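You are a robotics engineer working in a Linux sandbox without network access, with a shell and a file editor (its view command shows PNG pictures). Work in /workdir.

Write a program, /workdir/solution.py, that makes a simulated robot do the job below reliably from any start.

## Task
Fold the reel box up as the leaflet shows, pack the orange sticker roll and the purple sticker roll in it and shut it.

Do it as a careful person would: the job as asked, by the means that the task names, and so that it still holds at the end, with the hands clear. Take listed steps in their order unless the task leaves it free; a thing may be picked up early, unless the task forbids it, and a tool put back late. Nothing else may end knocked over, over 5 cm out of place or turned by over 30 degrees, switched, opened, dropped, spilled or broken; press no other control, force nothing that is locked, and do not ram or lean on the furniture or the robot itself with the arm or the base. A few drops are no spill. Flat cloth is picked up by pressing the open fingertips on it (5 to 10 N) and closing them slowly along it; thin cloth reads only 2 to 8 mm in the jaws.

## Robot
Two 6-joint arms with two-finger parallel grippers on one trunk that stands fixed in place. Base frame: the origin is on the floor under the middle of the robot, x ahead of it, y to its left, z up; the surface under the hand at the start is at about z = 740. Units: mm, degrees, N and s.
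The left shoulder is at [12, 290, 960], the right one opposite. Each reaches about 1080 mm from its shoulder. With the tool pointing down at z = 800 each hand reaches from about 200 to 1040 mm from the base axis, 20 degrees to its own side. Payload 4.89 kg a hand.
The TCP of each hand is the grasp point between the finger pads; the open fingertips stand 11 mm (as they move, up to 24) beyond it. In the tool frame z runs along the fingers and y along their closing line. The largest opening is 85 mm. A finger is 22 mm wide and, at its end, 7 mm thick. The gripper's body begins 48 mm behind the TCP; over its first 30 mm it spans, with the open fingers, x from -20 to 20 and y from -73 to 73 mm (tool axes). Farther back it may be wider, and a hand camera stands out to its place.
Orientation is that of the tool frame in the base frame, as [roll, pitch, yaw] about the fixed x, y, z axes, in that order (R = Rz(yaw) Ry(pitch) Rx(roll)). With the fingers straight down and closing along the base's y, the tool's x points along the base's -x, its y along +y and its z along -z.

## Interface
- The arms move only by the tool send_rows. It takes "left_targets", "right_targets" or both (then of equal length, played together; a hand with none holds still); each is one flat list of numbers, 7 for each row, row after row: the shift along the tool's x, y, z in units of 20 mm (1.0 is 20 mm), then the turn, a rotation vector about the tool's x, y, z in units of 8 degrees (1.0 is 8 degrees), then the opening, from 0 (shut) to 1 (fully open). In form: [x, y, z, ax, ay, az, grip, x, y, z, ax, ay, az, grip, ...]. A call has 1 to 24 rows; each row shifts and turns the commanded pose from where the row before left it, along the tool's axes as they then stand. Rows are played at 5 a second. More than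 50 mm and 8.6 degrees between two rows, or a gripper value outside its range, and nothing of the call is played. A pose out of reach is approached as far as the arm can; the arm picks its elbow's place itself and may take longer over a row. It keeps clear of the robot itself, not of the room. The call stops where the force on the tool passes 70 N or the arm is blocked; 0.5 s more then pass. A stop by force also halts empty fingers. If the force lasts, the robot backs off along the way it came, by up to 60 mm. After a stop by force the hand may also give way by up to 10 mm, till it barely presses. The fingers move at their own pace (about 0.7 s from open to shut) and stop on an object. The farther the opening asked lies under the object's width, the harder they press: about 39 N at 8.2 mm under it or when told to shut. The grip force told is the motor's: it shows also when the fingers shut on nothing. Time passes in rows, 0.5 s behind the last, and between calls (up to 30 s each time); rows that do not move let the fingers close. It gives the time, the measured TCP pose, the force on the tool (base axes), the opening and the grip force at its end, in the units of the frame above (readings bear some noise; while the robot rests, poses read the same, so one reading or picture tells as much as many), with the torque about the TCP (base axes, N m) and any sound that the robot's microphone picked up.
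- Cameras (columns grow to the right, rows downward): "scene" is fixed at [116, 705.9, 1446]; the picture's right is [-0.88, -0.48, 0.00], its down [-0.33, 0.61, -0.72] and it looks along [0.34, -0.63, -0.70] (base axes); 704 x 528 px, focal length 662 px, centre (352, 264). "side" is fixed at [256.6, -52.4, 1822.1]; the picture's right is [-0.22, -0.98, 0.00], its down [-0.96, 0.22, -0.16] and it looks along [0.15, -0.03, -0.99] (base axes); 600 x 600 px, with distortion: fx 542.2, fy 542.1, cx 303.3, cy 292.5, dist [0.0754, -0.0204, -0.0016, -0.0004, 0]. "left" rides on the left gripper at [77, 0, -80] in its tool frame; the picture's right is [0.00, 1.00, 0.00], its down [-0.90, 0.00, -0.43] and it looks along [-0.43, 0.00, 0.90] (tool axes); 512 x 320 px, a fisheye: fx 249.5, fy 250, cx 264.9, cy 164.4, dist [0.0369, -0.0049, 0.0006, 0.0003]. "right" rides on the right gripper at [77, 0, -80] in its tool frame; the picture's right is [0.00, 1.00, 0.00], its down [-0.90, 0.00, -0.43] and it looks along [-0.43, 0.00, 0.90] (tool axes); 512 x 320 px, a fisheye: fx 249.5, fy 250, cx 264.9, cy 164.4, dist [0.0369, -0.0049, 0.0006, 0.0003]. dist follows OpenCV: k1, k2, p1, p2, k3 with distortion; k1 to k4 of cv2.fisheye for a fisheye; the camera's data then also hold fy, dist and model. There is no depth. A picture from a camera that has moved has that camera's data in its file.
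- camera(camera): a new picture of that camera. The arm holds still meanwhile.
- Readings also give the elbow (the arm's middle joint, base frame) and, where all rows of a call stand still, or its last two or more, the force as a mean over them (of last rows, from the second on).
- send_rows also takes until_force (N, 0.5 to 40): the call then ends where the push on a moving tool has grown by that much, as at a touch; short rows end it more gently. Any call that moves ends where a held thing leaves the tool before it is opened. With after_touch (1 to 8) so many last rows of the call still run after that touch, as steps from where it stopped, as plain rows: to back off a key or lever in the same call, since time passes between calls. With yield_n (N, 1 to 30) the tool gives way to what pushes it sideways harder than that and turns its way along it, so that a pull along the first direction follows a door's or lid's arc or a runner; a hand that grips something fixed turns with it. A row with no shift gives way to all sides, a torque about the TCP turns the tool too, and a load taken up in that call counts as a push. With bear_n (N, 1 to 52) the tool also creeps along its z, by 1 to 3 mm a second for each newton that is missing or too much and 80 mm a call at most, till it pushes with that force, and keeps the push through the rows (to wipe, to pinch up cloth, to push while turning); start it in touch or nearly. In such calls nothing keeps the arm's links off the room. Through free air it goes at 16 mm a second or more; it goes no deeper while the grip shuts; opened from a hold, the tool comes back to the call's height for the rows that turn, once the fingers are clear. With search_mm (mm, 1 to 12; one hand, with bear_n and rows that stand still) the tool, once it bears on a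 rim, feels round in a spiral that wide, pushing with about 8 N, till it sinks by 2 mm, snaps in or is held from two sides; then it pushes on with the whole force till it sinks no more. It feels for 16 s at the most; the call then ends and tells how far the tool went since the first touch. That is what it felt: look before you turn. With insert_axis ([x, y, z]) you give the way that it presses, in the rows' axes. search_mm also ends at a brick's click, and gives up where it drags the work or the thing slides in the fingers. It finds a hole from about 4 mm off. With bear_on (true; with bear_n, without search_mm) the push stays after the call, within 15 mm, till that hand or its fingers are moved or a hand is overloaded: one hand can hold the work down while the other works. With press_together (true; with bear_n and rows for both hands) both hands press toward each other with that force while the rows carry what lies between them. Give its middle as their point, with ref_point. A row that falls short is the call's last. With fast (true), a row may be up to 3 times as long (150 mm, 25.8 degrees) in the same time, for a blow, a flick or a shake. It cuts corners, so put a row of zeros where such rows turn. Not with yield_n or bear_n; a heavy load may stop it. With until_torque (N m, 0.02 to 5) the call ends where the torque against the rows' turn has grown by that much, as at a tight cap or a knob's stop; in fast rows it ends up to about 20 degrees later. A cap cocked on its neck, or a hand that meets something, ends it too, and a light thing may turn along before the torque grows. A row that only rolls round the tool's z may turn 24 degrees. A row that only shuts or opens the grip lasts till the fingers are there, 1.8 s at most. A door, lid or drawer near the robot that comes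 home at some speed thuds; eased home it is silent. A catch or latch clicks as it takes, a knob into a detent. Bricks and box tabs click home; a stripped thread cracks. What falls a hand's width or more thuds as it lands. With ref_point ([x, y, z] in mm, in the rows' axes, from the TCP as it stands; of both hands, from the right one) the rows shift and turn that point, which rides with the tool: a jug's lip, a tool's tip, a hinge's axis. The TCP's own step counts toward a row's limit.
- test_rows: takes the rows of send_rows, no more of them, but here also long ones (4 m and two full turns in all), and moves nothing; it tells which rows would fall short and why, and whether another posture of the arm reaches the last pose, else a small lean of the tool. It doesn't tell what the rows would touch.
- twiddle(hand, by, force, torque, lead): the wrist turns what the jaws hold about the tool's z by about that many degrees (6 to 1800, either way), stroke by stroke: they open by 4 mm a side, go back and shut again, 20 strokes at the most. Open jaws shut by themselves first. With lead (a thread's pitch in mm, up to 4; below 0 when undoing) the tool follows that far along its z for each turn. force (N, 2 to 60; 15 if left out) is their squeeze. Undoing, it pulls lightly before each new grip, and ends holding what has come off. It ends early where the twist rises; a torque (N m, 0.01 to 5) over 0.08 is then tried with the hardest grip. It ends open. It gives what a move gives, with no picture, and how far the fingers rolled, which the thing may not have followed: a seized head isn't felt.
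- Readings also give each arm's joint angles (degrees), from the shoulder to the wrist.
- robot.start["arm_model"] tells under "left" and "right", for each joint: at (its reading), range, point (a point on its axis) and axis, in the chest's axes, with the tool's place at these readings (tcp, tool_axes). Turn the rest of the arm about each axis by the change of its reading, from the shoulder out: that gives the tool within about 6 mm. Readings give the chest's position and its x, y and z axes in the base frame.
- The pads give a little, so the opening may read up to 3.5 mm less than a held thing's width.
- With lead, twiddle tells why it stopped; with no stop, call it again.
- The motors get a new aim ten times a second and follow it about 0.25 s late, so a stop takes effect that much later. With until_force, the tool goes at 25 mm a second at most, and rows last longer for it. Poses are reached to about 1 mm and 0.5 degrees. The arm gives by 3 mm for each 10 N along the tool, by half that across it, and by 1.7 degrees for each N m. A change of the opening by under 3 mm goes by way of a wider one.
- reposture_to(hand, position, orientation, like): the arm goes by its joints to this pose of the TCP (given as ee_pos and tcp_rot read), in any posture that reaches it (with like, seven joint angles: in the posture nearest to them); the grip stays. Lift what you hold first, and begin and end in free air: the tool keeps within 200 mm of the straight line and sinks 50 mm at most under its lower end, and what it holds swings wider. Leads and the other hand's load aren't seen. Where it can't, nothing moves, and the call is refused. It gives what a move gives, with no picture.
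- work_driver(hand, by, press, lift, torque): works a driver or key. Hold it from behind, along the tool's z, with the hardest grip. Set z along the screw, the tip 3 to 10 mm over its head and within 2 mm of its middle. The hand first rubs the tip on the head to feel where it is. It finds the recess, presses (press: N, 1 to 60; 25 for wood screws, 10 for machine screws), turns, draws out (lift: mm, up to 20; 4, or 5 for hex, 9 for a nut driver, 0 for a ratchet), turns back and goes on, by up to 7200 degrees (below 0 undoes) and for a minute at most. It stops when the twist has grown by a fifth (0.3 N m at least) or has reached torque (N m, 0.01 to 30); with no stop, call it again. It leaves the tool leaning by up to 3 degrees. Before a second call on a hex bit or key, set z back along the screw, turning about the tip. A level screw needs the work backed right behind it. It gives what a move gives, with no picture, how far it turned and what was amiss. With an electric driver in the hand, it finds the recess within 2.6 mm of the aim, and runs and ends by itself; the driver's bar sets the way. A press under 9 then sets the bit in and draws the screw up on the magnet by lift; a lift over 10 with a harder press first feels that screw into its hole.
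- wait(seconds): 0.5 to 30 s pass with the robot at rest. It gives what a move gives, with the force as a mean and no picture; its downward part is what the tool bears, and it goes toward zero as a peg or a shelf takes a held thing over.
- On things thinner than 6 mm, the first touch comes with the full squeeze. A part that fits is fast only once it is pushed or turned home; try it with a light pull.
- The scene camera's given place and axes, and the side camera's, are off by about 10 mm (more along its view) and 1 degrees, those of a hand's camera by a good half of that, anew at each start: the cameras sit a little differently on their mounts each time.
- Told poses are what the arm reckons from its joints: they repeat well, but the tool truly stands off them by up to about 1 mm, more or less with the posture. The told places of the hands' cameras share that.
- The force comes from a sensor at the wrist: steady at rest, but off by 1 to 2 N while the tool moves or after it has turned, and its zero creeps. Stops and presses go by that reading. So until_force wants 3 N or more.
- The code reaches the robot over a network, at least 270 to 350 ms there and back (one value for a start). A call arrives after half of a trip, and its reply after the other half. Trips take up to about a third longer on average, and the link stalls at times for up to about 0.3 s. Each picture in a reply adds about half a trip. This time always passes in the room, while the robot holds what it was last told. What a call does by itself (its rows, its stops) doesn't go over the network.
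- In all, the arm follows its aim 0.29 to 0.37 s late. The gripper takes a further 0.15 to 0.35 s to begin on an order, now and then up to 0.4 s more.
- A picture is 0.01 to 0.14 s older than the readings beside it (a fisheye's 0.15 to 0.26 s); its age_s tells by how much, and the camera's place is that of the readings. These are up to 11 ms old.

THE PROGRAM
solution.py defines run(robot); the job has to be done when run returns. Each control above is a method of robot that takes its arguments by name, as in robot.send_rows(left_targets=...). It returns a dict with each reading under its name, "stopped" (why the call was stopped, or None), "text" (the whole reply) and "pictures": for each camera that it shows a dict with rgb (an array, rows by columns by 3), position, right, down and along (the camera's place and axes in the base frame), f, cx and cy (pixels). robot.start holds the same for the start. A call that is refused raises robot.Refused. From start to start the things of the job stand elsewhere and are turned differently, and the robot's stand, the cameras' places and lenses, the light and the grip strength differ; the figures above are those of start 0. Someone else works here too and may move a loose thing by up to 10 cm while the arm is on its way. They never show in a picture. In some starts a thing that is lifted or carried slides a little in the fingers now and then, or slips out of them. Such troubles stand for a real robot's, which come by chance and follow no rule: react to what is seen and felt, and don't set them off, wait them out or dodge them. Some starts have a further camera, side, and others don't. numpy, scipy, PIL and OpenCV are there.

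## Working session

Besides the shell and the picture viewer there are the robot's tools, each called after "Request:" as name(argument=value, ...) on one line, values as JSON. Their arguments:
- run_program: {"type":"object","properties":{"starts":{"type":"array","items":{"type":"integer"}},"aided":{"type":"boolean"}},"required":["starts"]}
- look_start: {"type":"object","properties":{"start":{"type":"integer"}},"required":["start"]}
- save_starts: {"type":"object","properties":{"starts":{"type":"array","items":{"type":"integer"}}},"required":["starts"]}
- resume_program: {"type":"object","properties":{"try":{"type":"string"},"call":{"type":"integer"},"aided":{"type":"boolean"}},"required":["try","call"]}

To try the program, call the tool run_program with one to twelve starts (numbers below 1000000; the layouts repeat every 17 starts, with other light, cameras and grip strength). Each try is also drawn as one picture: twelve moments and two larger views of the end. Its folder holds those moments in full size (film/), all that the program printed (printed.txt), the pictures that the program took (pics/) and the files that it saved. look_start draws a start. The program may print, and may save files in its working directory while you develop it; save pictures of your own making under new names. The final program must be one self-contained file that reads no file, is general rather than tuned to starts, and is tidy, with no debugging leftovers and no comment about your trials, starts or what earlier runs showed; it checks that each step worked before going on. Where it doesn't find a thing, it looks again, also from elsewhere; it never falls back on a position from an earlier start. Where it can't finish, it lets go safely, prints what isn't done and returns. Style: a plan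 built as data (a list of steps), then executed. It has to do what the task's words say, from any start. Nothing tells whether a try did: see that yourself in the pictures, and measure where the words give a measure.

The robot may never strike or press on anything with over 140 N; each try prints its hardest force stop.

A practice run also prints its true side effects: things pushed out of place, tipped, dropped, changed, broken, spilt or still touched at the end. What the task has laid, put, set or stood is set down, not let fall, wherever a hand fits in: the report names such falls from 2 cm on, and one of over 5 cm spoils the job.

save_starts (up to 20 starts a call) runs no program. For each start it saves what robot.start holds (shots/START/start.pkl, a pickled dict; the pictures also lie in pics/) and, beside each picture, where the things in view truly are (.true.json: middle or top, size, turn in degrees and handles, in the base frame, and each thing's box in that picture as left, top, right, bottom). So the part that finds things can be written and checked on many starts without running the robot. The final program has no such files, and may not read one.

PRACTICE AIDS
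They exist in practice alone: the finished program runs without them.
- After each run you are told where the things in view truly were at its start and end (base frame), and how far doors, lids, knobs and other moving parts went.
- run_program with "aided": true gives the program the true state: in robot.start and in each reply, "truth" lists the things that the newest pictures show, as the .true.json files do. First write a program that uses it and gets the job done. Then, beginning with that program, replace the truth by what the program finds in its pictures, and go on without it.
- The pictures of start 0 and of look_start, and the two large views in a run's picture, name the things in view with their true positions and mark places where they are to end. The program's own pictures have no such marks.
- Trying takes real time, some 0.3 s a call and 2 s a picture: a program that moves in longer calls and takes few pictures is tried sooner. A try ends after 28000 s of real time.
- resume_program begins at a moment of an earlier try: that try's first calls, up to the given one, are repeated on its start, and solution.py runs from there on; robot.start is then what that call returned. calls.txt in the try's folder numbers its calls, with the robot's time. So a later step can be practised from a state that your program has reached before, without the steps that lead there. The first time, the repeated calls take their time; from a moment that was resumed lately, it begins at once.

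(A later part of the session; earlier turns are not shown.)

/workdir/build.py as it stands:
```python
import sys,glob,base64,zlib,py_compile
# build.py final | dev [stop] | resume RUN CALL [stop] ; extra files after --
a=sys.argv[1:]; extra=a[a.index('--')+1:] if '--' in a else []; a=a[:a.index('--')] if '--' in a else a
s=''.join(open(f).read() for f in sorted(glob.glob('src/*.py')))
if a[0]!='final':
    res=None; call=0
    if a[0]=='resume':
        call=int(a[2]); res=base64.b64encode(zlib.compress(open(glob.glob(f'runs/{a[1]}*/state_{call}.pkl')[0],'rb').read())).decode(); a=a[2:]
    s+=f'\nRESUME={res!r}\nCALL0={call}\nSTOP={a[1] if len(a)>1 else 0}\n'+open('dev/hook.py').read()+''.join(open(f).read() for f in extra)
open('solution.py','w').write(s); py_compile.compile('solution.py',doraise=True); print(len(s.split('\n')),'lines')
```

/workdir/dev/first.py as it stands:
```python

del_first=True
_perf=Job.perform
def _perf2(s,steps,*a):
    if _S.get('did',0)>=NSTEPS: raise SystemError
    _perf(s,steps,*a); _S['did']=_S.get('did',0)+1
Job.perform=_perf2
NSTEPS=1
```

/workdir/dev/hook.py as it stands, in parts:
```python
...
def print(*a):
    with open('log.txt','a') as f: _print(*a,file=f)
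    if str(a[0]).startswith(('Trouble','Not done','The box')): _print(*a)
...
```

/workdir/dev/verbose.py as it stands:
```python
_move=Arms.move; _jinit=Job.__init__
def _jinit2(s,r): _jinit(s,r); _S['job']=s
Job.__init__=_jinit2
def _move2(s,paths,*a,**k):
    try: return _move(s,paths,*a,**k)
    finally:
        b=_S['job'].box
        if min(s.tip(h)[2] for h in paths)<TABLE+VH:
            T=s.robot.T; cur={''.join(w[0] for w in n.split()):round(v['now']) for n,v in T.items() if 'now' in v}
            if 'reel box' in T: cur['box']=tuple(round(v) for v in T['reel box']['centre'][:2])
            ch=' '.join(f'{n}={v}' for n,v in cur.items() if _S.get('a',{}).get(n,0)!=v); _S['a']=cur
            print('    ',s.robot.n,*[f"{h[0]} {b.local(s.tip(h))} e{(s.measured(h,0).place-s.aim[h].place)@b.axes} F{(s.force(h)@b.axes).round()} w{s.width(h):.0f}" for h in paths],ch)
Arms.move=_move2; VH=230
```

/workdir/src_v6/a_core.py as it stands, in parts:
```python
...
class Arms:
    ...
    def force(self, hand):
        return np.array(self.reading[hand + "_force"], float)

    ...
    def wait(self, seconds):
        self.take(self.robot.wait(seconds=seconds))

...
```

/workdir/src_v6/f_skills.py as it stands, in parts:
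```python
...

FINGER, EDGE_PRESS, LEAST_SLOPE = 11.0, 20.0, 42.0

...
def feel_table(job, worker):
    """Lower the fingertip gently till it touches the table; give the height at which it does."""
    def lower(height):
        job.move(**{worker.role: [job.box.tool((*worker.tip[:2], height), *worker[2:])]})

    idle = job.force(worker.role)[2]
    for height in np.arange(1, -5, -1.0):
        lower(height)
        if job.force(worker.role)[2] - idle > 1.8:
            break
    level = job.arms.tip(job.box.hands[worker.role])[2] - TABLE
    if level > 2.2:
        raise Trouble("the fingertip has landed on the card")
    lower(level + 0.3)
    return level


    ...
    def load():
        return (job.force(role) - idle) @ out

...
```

```bash
cd /workdir && ls runs/086_start408/state_* | tr '\n' ' '; python3 - <<'E'
import pickle,glob
for f in sorted(glob.glob('runs/086_start408/state_*.pkl'),key=lambda f:int(f.split('_')[-1][:-4])):
    s=pickle.load(open(f,'rb')); print(f,s['todo'][0],s['place'].round(1))
E
python3 build.py resume 086_start407 44 -- dev/verbose.py dev/first.py
```

```text
runs/086_start408/state_101.pkl runs/086_start408/state_114.pkl runs/086_start408/state_127.pkl runs/086_start408/state_140.pkl runs/086_start408/state_151.pkl runs/086_start408/state_162.pkl runs/086_start408/state_183.pkl runs/086_start408/state_196.pkl runs/086_start408/state_21.pkl runs/086_start408/state_214.pkl runs/086_start408/state_47.pkl runs/086_start408/state_88.pkl runs/086_start408/state_21.pkl fold up the far side [328.8  63.3 -16.4]
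runs/086_start408/state_47.pkl fold up the near side [328.5  63.5 -16.2]
runs/086_start408/state_88.pkl fold in the far front ear [390.5  82.7 -11.1]
runs/086_start408/state_101.pkl fold in the near front ear [390.3  83.  -11.2]
runs/086_start408/state_114.pkl fold in the far back ear [391.4  83.2 -11. ]
runs/086_start408/state_127.pkl fold in the near back ear [391.4  83.2 -11. ]
runs/086_start408/state_140.pkl set the far side upright [391.4  82.8 -11.1]
runs/086_start408/state_151.pkl set the near side upright [391.4  82.7 -11.1]
runs/086_start408/state_162.pkl lift the front wall off the table [391.4  82.7 -11.1]
runs/086_start408/state_183.pkl fold up the front wall [391.3  82.3 -13.5]
runs/086_start408/state_196.pkl roll the inner wall over and click its tabs in [392.   82.4 -13.6]
runs/086_start408/state_214.pkl lift the back wall off the table [393.5  82.1 -13.7]
1562 lines
```

Request:
resume_program(try="086_start407", call=44, aided=true)

```text
start 407: the program ran to its end; ended at 141 s after 24 calls; force stops 0; side effects: none; picture: runs/087_start407/film.png
truly, at the start (base frame, mm): reel box middle [402.0, 170.0, 741.0], turned -25.0 degrees; sticker roll middle [304.0, -164.0, 750.0], turned 114.0 degrees; reel box inside top [403.0, 172.0, 743.0], turned -25.0 degrees; sticker roll middle [474.0, -121.0, 750.0], turned -122.0 degrees; reel box right lid wing middle [567.0, 319.0, 741.0], turned to 0.0 degrees (shut 90.0, open 0.0); reel box lid flap middle [524.0, 438.0, 741.0], turned to 0.0 degrees (shut 90.0, open 0.0); leaflet middle [696.0, 169.0, 873.0], turned -105.0 degrees; reel box lid middle [485.0, 353.0, 741.0], turned to 0.0 degrees (shut 90.0, open 0.0); reel box right back ear middle [534.0, 223.0, 741.0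], turned to 0.0 degrees (shut 90.0, open 0.0); reel box right front ear middle [447.0, 34.0, 741.0], turned to -0.0 degrees (shut 90.0, open 0.0); reel box left lid wing middle [407.0, 392.0, 741.0], turned to 0.0 degrees (shut 90.0, open 0.0); reel box back wall middle [445.0, 264.0, 741.0], turned to -0.0 degrees (shut 90.0, open 0.0); reel box inner wall middle [336.0, 26.0, 741.0], turned to 0.0 degrees (shut 90.0, open 0.0); reel box left back ear middle [355.0, 304.0, 741.0], turned to 0.0 degrees (shut 90.0, open 0.0); reel box wall top middle [348.0, 51.0, 741.0], turned to -0.0 degrees (shut 90.0, open 0.0); reel box front wall middle [359.0, 76.0, 741.0], turned to -0.0 degrees (shut 90.0, open 0.0)
truly, at the end (base frame, mm): reel box middle [404.0, 169.0, 741.0], turned -24.0 degrees; sticker roll middle [304.0, -164.0, 750.0], turned 114.0 degrees; reel box inside top [404.0, 171.0, 743.0], turned -24.0 degrees; sticker roll middle [474.0, -121.0, 750.0], turned -122.0 degrees; reel box left front ear middle [280.0, 118.0, 767.0], turned to -43.0 degrees (shut 90.0, open 0.0); reel box right front ear middle [447.0, 43.0, 767.0], turned to -42.2 degrees (shut 90.0, open 0.0); reel box lid middle [486.0, 353.0, 741.0], turned to -0.0 degrees (shut 90.0, open 0.0); reel box front wall middle [361.0, 75.0, 742.0], turned to 0.0 degrees (shut 90.0, open 0.0); reel box wall top middle [350.0, 50.0, 742.0], turned to -0.0 degrees (shut 90.0, open 0.0); reel box left side middle [338.0, 199.0, 766.0], turned to 95.2 degrees (shut 90.0, open 0.0); reel box right side middle [469.0, 140.0, 766.0], turned to 95.0 degrees (shut 90.0, open 0.0); reel box inner wall middle [339.0, 26.0, 742.0], turned to -0.0 degrees (shut 90.0, open 0.0); reel box left back ear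 middle [360.0, 293.0, 767.0], turned to -43.0 degrees (shut 90.0, open 0.0); reel box right back ear middle [525.0, 220.0, 767.0], turned to -42.2 degrees (shut 90.0, open 0.0); reel box left lid wing middle [407.0, 392.0, 742.0], turned to 0.0 degrees (shut 90.0, open 0.0); reel box right lid wing middle [567.0, 320.0, 742.0], turned to 0.0 degrees (shut 90.0, open 0.0)
truly, parts that move: reel box right lid wing turns from 90 (shut) to 0 (open) degrees: 0 at the start, 0 to 0 on the way, 0 at the end; reel box lid flap turns from 90 (shut) to 0 (open) degrees: 0 at the start, 0 to 0 on the way, 0 at the end; reel box lid turns from 90 (shut) to 0 (open) degrees: 0 at the start, -0.2 to 0 on the way, -0 at the end; reel box right back ear turns from 90 (shut) to 0 (open) degrees: 0 at the start, -74.8 to 0.1 on the way, -42.2 at the end; reel box right front ear turns from 90 (shut) to 0 (open) degrees: -0 at the start, -74.8 to -0 on the way, -42.2 at the end; reel box left lid wing turns from 90 (shut) to 0 (open) degrees: 0 at the start, 0 to 0 on the way, 0 at the end; reel box back wall turns from 90 (shut) to 0 (open) degrees: -0 at the start, -0 to 0.3 on the way, 0 at the end; reel box inner wall turns from 90 (shut) to 0 (open) degrees: 0 at the start, 0 to 0 on the way, -0 at the end
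```

```bash
cd /workdir && cat runs/087_start407/log.txt | cut -c1-220; sed -n '44,60p' runs/087_start407/calls.txt | tr '\n' ';'; sed -n '214,235p' runs/086_start408/calls.txt | tr '\n' ';'; python3 build.py resume 086_start408 214 -- dev/verbose.py dev/first.py
```

```text
# 2 fold up the near side call 44 t 83 [3.]
     45 l [-137.4    1.1   89.4] e[-0.4  1.  -0.6] F[-1. -0. -0.] w0 r [39.9 -0.8 89.8] e[-0.1 -0.8 -0.1] F[0. 2. 2.] w0 rfe=-42 rs=95 rbe=-42 box=(402, 170)
  glance q0.97 [1.  0.4 0.1]
     48 l [-137.2    0.4   22.8] e[-0.2  0.2 -0.2] F[-0. -0.  1.] w0 r [40.2 -0.5 10.7] e[ 0.1 -0.4  0.7] F[-0. -0. -0.] w0 
     49 l [-137.4    0.2    3.4] e[-0.4  0.1  0.4] F[-0.  0.  1.] w0 r [40.4 -0.3  4.2] e[ 0.2 -0.6 14.1] F[-3. -5. 29.] w0 
     50 l [-137.4    0.3    1.1] e[-0.4  0.2  0.1] F[0. 0. 0.] w0 box=(402, 171)
     51 l [-137.     0.8    0.1] e[-0.   0.6  0.1] F[ 0. -0.  1.] w0 
     52 l [-137.3    0.5   -0.3] e[-0.3  0.4  0.7] F[0. 0. 3.] w0 
     53 l [-137.6   -0.1   -0.3] e[-0.6 -0.2 -0.3] F[-0. -0.  1.] w0 
     54 r [40.6 -0.1  3.9] e[ 0.3 -0.6 21.1] F[-5. -9. 46.] w0 
     55 l [-132.1    0.9   -0.4] e[-1.5  0.7 -0.1] F[-3.  1.  2.] w0 
     56 l [-131.8    0.7   -0.3] e[-4.4  0.6 -0. ] F[-12.   3.   3.] w0 box=(403, 171)
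     57 l [-130.9    0.3   -0.2] e[-6.7  0.2  0.1] F[-20.   2.   8.] w0 box=(404, 170)
     58 l [-112.2    0.6   37.3] e[-4.1  0.4  2. ] F[-14.   4.  10.] w0 ls=51 box=(405, 170)
     59 l [-139.6   -0.    11.8] e[-0.3 -0.1 -0.2] F[0. 0. 0.] w0 ls=23
     60 l [-136.5    0.4    1. ] e[-0.2  0.3 -0.2] F[0. 0. 0.] w0 
     61 l [-45.5   0.4  21.3] e[-2.8  0.3  8.9] F[-14.   1.  27.] w0 lfe=-42 ls=152 lbe=-42
     63 l [-123.7    0.3   89.3] e[-0.5  0.3 -0.7] F[-1.  0. -0.] w0 lfe=-43 ls=95 lbe=-43 box=(406, 170)
     64 r [39.9 -0.9 90.4] e[-0.1 -0.9  0.4] F[-0.  0. -1.] w0 box=(404, 169)
  look q0.99 [403.9 169.7 -24.1] [-0.1  0.7 -0.1] ns=96/95 nfe=-43/-43 nbe=-44/-43
Done: fold up the near side
# 3 fold in the far front ear call 68 t 139 [35.]
44 83.3 s camera;45 87.8 s send_rows;46 89.2 s wait;47 89.5 s camera;48 94.0 s send_rows;49 95.8 s send_rows;50 97.0 s send_rows;51 98.2 s send_rows;52 99.5 s send_rows;53 100.7 s send_rows;54 102.1 s send_rows;55 104.0 s send_rows;56 105.5 s send_rows;57 107.0 s send_rows;58 110.6 s send_rows;59 112.2 s send_rows;60 114.0 s send_rows;214 445.6 s camera;215 449.3 s send_rows;216 450.6 s wait;217 450.9 s camera;218 455.2 s send_rows;219 456.9 s send_rows;220 458.0 s send_rows;221 459.1 s send_rows;222 461.1 s send_rows;223 462.1 s send_rows;224 463.2 s send_rows;225 465.2 s send_rows;226 468.4 s send_rows;227 471.8 s send_rows;228 473.1 s wait;229 473.4 s camera;230 473.9 s camera;231 477.5 s send_rows;232 478.8 s wait;233 479.1 s camera;234 483.4 s send_rows;235 485.1 s send_rows;1562 lines
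```

Request:
resume_program(try="086_start408", call=214, aided=true)

```text
start 408: the program ran to its end; ended at 483 s after 23 calls; force stops 0; side effects: none; picture: runs/088_start408/film.png
truly, at the start (base frame, mm): reel box middle [329.0, 63.0, 741.0], turned -17.0 degrees; sticker roll middle [436.0, -152.0, 750.0], turned -94.0 degrees; reel box inside top [329.0, 65.0, 743.0], turned -17.0 degrees; sticker roll middle [472.0, -287.0, 750.0], turned -150.0 degrees; leaflet middle [707.0, 197.0, 873.0], turned -108.0 degrees; reel box right back ear middle [452.0, 134.0, 741.0], turned to 0.0 degrees (shut 90.0, open 0.0); reel box right lid wing middle [471.0, 234.0, 741.0], turned to 0.0 degrees (shut 90.0, open 0.0); reel box right side middle [423.0, 35.0, 741.0], turned to -0.0 degrees (shut 90.0, open 0.0); reel box back wall middle [358.0, 162.0, 741.0], turned to -0.0 degrees (shut 90.0, open 0.0); reel box lid middle [386.0, 256.0, 741.0], turned to 0.0 degrees (shut 90.0, open 0.0); reel box lid flap middle [413.0, 346.0, 741.0], turned to 0.0 degrees (shut 90.0, open 0.0); reel box right front ear middle [393.0, -65.0, 741.0], turned to -0.0 degrees (shut 90.0, open 0.0); reel box left lid wing middle [303.0, 284.0, 741.0], turned to 0.0 degrees (shut 90.0, open 0.0); reel box left back ear middle [264.0, 190.0, 741.0], turned to 0.0 degrees (shut 90.0, open 0.0); reel box front wall middle [299.0, -36.0, 741.0], turned to -0.0 degrees (shut 90.0, open 0.0); reel box left side middle [235.0, 91.0, 741.0], turned to -0.0 degrees (shut 90.0, open 0.0)
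truly, at the end (base frame, mm): reel box middle [395.0, 83.0, 741.0], turned -18.0 degrees; sticker roll middle [436.0, -152.0, 750.0], turned -94.0 degrees; reel box inside top [395.0, 85.0, 743.0], turned -18.0 degrees; sticker roll middle [472.0, -287.0, 750.0], turned -150.0 degrees; reel box wall top middle [371.0, 11.0, 790.0], turned to 87.2 degrees (shut 90.0, open 0.0); reel box lid flap middle [482.0, 356.0, 802.0], turned to 0.2 degrees (shut 90.0, open 0.0); reel box lid middle [455.0, 270.0, 777.0], turned to -2.3 degrees (shut 90.0, open 0.0); reel box left lid wing middle [372.0, 300.0, 777.0], turned to 0.2 degrees (shut 90.0, open 0.0); reel box front wall middle [370.0, 8.0, 766.0], turned to 89.4 degrees (shut 90.0, open 0.0); reel box inner wall middle [373.0, 15.0, 766.0], turned to 92.0 degrees (shut 90.0, open 0.0); reel box right front ear middle [413.0, -2.0, 765.0], turned to 89.6 degrees (shut 90.0, open 0.0); reel box left front ear middle [329.0, 25.0, 765.0], turned to 89.6 degrees (shut 90.0, open 0.0); reel box right lid wing middle [539.0, 246.0, 777.0], turned to 0.2 degrees (shut 90.0, open 0.0); reel box right side middle [465.0, 61.0, 766.0], turned to 91.5 degrees (shut 90.0, open 0.0); reel box left side middle [325.0, 106.0, 766.0], turned to 91.5 degrees (shut 90.0, open 0.0); reel box left back ear middle [374.0, 169.0, 765.0], turned to 91.1 degrees (shut 90.0, open 0.0)
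truly, parts that move: reel box right back ear turns from 90 (shut) to 0 (open) degrees: 0 at the start, -74.7 to 156.8 on the way, 89.9 at the end; reel box right lid wing turns from 90 (shut) to 0 (open) degrees: 0 at the start, 0 to 0.2 on the way, 0.2 at the end; reel box right side turns from 90 (shut) to 0 (open) degrees: -0 at the start, -0 to 159.6 on the way, 91.5 at the end; reel box back wall turns from 90 (shut) to 0 (open) degrees: -0 at the start, -0.1 to 67.6 on the way, 18.1 at the end; reel box lid turns from 90 (shut) to 0 (open) degrees: 0 at the start, -2.3 to 0.1 on the way, -2.3 at the end; reel box lid flap turns from 90 (shut) to 0 (open) degrees: 0 at the start, 0 to 0.2 on the way, 0.2 at the end; reel box right front ear turns from 90 (shut) to 0 (open) degrees: -0 at the start, -74.7 to 157.1 on the way, 89.6 at the end; reel box left lid wing turns from 90 (shut) to 0 (open) degrees: 0 at the start, 0 to 0.2 on the way, 0.2 at the end
```

```bash
cd /workdir && cat runs/088_start408/log.txt | cut -c1-220; sed -n '214,232p' runs/088_start408/calls.txt | tr '\n' ';'; cp dev/final_v6.py solution.py
```

```text
# 12 lift the back wall off the table call 214 t 446 [45.]
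     215 l [-89.4 121.1  89.4] e[-0.2  1.  -0.6] F[ 3.  2. -1.] w0 r [20.1 45.3 90.4] e[0.  0.3 0.4] F[-4. -0.  1.] w0 wt=87 fw=89 iw=92 lfe=90 rfe=90 ls=92 rs=92 lbe=91 rbe=90 box=(394, 82)
  glance q0.97 [ 0.5  0.8 -0. ]
     218 l [-89.9 121.1  22.9] e[-0.7  1.  -0.1] F[-1. -0.  1.] w0 r [20.5 45.2 10.3] e[0.5 0.2 0.3] F[ 0. -0.  0.] w0 
     219 l [-89.9 121.2   3.3] e[-0.8  1.1  0.3] F[-1. -0.  0.] w0 r [20.6 45.6  4.6] e[ 0.6  0.6 14.6] F[-6. -6. 35.] w0 
     220 l [-90.6 121.    1.5] e[-1.4  0.9  0.5] F[ 0. -0.  1.] w0 
     221 l [-90.1 121.4   1. ] e[-0.9  1.3  1. ] F[-0.  0.  1.] w0 
     222 l [-90.3 121.1  -0.4] e[-1.2  1.   0.6] F[-1.  1.  2.] w0 
     223 l [-90.2 121.1  -0.4] e[-1.1  1.   1.6] F[-2. -0.  3.] w0 box=(394, 83)
     224 l [-89.9 121.6  -0.2] e[-0.8  1.5 -0.1] F[-1.  1.  0.] w0 
     225 r [20.9 45.9  4.5] e[ 0.9  0.9 18.5] F[-5. -6. 44.] w0 
     226 l [-84.  120.9  -0.2] e[-1.3  0.8  0.2] F[-3.  0.  0.] w0 
     227 l [-83.5 121.1  -0.2] e[-4.2  1.1  0.2] F[-9.  1.  1.] w0 
     228 l [-81.2 122.2  -0. ] e[-5.2  2.   0.4] F[-16.   5.   3.] w0 box=(396, 83)
     229 l [-80.6 122.5  -0.3] e[-6.6  2.3  0.1] F[-16.   5.   4.] w0 
     230 l [-79.1 122.9  -0.2] e[-6.9  2.7  0.2] F[-18.   6.   4.] w0 box=(397, 83)
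     231 l [-71.6  98.9  35.3] e[-7.4  3.  -1.8] F[-20.   7.  -0.] w0 l=-1 bw=68 box=(401, 83)
     232 l [-118.4   96.9   36.9] e[-1.5  1.2 -0.2] F[-1. -0.  1.] w0 l=-2 bw=17 box=(400, 84)
     233 l [-117.6   97.1   89.8] e[-0.6  1.4 -0.2] F[-1.  1. -0.] w0 r [20.2 45.  90.1] e[0.1 0.  0.1] F[ 0. -0. -0.] w0 bw=18 box=(395, 83)
  look q0.99 [394.4  83.2 -17.8] [-0.6  0.2  0.2] bw=18/18 l=-2/-2
Done: lift the back wall off the table
# 13 stand the back wall up call 237 t 482 [99.]
214 445.6 s camera;215 449.1 s send_rows;216 450.4 s wait;217 450.7 s camera;218 455.0 s send_rows;219 456.7 s send_rows;220 457.8 s send_rows;221 458.9 s send_rows;222 460.1 s send_rows;223 461.2 s send_rows;224 462.3 s send_rows;225 463.4 s send_rows;226 465.1 s send_rows;227 466.4 s send_rows;228 467.7 s send_rows;229 469.0 s send_rows;230 470.1 s send_rows;231 474.1 s send_rows;232 476.1 s send_rows;
```

```bash
cd /workdir && cat > solution.py <<'E'
def run(robot):
    print(robot.start["text"][:1500])
    for i in range(2):
        r = robot.wait(seconds=0.5)
        print({k: r[k] for k in r if k.endswith(("force", "ee_pos", "moment", "width"))})
    robot.camera(camera="left")
    robot.camera(camera="right")
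E
```

```text
(no output)
```

Request:
resume_program(try="086_start407", call=55)

```text
start 407: the program ran to its end; ended at 107 s after 4 calls; force stops 2, the hardest at 70 N; side effects: reel box is still touched; picture: runs/089_start407/film.png
truly, at the start (base frame, mm): reel box middle [402.0, 170.0, 741.0], turned -25.0 degrees; sticker roll middle [304.0, -164.0, 750.0], turned 114.0 degrees; reel box inside top [403.0, 172.0, 743.0], turned -25.0 degrees; sticker roll middle [474.0, -121.0, 750.0], turned -122.0 degrees; reel box right lid wing middle [567.0, 319.0, 741.0], turned to 0.0 degrees (shut 90.0, open 0.0); reel box lid flap middle [524.0, 438.0, 741.0], turned to 0.0 degrees (shut 90.0, open 0.0); leaflet middle [696.0, 169.0, 873.0], turned -105.0 degrees; reel box lid middle [485.0, 353.0, 741.0], turned to 0.0 degrees (shut 90.0, open 0.0); reel box right back ear middle [534.0, 223.0, 741.0], turned to 0.0 degrees (shut 90.0, open 0.0); reel box right front ear middle [447.0, 34.0, 741.0], turned to -0.0 degrees (shut 90.0, open 0.0); reel box left lid wing middle [407.0, 392.0, 741.0], turned to 0.0 degrees (shut 90.0, open 0.0); reel box back wall middle [445.0, 264.0, 741.0], turned to -0.0 degrees (shut 90.0, open 0.0); reel box inner wall middle [336.0, 26.0, 741.0], turned to 0.0 degrees (shut 90.0, open 0.0); reel box left back ear middle [355.0, 304.0, 741.0], turned to 0.0 degrees (shut 90.0, open 0.0); reel box wall top middle [348.0, 51.0, 741.0], turned to -0.0 degrees (shut 90.0, open 0.0); reel box front wall middle [359.0, 76.0, 741.0], turned to -0.0 degrees (shut 90.0, open 0.0)
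truly, at the end (base frame, mm): reel box middle [403.0, 171.0, 741.0], turned -24.0 degrees; sticker roll middle [304.0, -164.0, 750.0], turned 114.0 degrees; reel box inside top [404.0, 172.0, 743.0], turned -24.0 degrees; sticker roll middle [474.0, -121.0, 750.0], turned -122.0 degrees; reel box right side middle [469.0, 141.0, 766.0], turned to 95.0 degrees (shut 90.0, open 0.0); reel box left side middle [314.0, 211.0, 742.0], turned to 0.2 degrees (shut 90.0, open 0.0); reel box right front ear middle [446.0, 44.0, 767.0], turned to -42.2 degrees (shut 90.0, open 0.0); reel box front wall middle [361.0, 77.0, 742.0], turned to 0.0 degrees (shut 90.0, open 0.0); reel box left back ear middle [357.0, 305.0, 742.0], turned to 0.2 degrees (shut 90.0, open 0.0); reel box left front ear middle [271.0, 116.0, 742.0], turned to 0.0 degrees (shut 90.0, open 0.0); reel box right back ear middle [525.0, 221.0, 767.0], turned to -42.3 degrees (shut 90.0, open 0.0); reel box back wall middle [446.0, 265.0, 741.0], turned to 0.0 degrees (shut 90.0, open 0.0); reel box wall top middle [349.0, 52.0, 742.0], turned to -0.0 degrees (shut 90.0, open 0.0); reel box inner wall middle [338.0, 27.0, 742.0], turned to -0.0 degrees (shut 90.0, open 0.0); reel box left lid wing middle [408.0, 393.0, 742.0], turned to 0.0 degrees (shut 90.0, open 0.0); reel box lid middle [487.0, 354.0, 741.0], turned to -0.0 degrees (shut 90.0, open 0.0)
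truly, parts that move: reel box right lid wing turns from 90 (shut) to 0 (open) degrees: 0 at the start, 0 to 0 on the way, -0 at the end; reel box lid flap turns from 90 (shut) to 0 (open) degrees: 0 at the start, 0 to 0 on the way, 0 at the end; reel box lid turns from 90 (shut) to 0 (open) degrees: 0 at the start, -0.2 to 0 on the way, -0 at the end; reel box right back ear turns from 90 (shut) to 0 (open) degrees: 0 at the start, -42.3 to 0 on the way, -42.3 at the end; reel box right front ear turns from 90 (shut) to 0 (open) degrees: -0 at the start, -42.3 to -0 on the way, -42.2 at the end; reel box left lid wing turns from 90 (shut) to 0 (open) degrees: 0 at the start, 0 to 0 on the way, 0 at the end; reel box back wall turns from 90 (shut) to 0 (open) degrees: -0 at the start, -0 to 0.2 on the way, 0 at the end; reel box inner wall turns from 90 (shut) to 0 (open) degrees: 0 at the start, 0 to 0 on the way, -0 at the end
t: 103.8
left_ee_pos: [279.4, 226.3, 763.9]
left_tcp_rot: [-180.0, -0.3, 155.4]
left_force: [-2.3, 0.5, 7.2]
left_moment: [-0.01, -0.03, 0.0]
left_grip_width: 0.0
left_grasp_force: 31.3
left_joint angles: [14.2, 6.7, 0.0, 156.7, 163.1, 90.0, -10.5]
left_elbow: [106.1, 401.0, 1381.9]
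right_ee_pos: [439.6, 142.5, 766.7]
right_tcp_rot: [153.9, -8.7, 160.1]
right_force: [0.1, -2.4, 4.9]
right_moment: [-0.02, -0.15, -0.06]
right_grip_width: 0.0
right_grasp_force: 30.3
right_joint angles: [37.1, 40.0, 0.0, 108.9, 167.3, 69.3, 62.4]
right_elbow: [273.9, -249.1, 1286.0]
left joints allow a turn about the tool's z of: [160.0, -180.0]
chest position: [0.1, -0.2, 960.0]
chest axes: [[1.0, 0.0001, 0.0001], [-0.0001, 1.0, 0.0001], [-0.0001, -0.0001, 1.0]]
stops so far: 1, the hardest at 70 N
stopped in row 4 (left hand): the force on the tool passed its limit at 70 N (the readings are from after the stop); the commanded pose is now the measured one
{'left_ee_pos': [278.9, 226.4, 764.3], 'left_force': [-0.5, 0.5, 0.5], 'left_mean force': [-9.18, 2.91, 29.13], 'left_moment': [-0.08, -0.1, -0.02], 'left_grip_width': 0.0, 'left_grasp_force': 31.3, 'right_ee_pos': [439.6, 142.7, 767.1], 'right_force': [-0.1, -0.1, 1.3], 'right_mean force': [-0.28, -1.78, 4.27], 'right_moment': [0.08, -0.11, -0.02], 'right_grip_width': 0.0, 'right_grasp_force': 29.2}
{'left_ee_pos': [278.8, 226.7, 763.9], 'left_force': [0.0, 0.1, 1.4], 'left_mean force': [0.07, 0.38, 1.26], 'left_moment': [-0.01, 0.03, -0.01], 'left_grip_width': 0.0, 'left_grasp_force': 30.8, 'right_ee_pos': [439.6, 142.7, 767.1], 'right_force': [-0.3, -0.4, 2.4], 'right_mean force': [-0.41, -0.29, 2.17], 'right_moment': [0.07, -0.07, -0.01], 'right_grip_width': 0.0, 'right_grasp_force': 29.5}
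```

```bash
cd /workdir && cp dev/final_v6.py solution.py
```

```text
(no output)
```

```bash
cd /workdir && python3 - <<'E'
import sys; sys.path.insert(0,'dev')
f='src/f_skills.py'; s=open(f).read()
def rep(a,b):
    global s
    assert s.count(a)==1,a
    s=s.replace(a,b)
rep("FINGER, EDGE_PRESS, LEAST_SLOPE = 11.0, 20.0, 42.0","FINGER, SKIM, EDGE_PRESS, LEAST_SLOPE = 11.0, 0.7, 20.0, 42.0")
rep('"""Lower the fingertip gently till it touches the table; give the height at which it does."""','"""Lower the fingertip gently till it touches the table, then lift it just clear; give that height."""')
rep("""    lower(level + 0.3)
    return level
""","""    lower(level + SKIM)
    return level + SKIM
""")
open(f,'w').write(s)
E
cat > dev/lifts.py <<'E'

_le=lift_edge
def lift_edge(job,worker,out,pose,top):
    r=_le(job,worker,out,pose,top); print('  LIFT',top,r[0],round(float(r[1]),1),job.force(worker.role).round()); return r
E
python3 build.py dev 3 -- dev/verbose.py dev/lifts.py
```

```text
1558 lines
```

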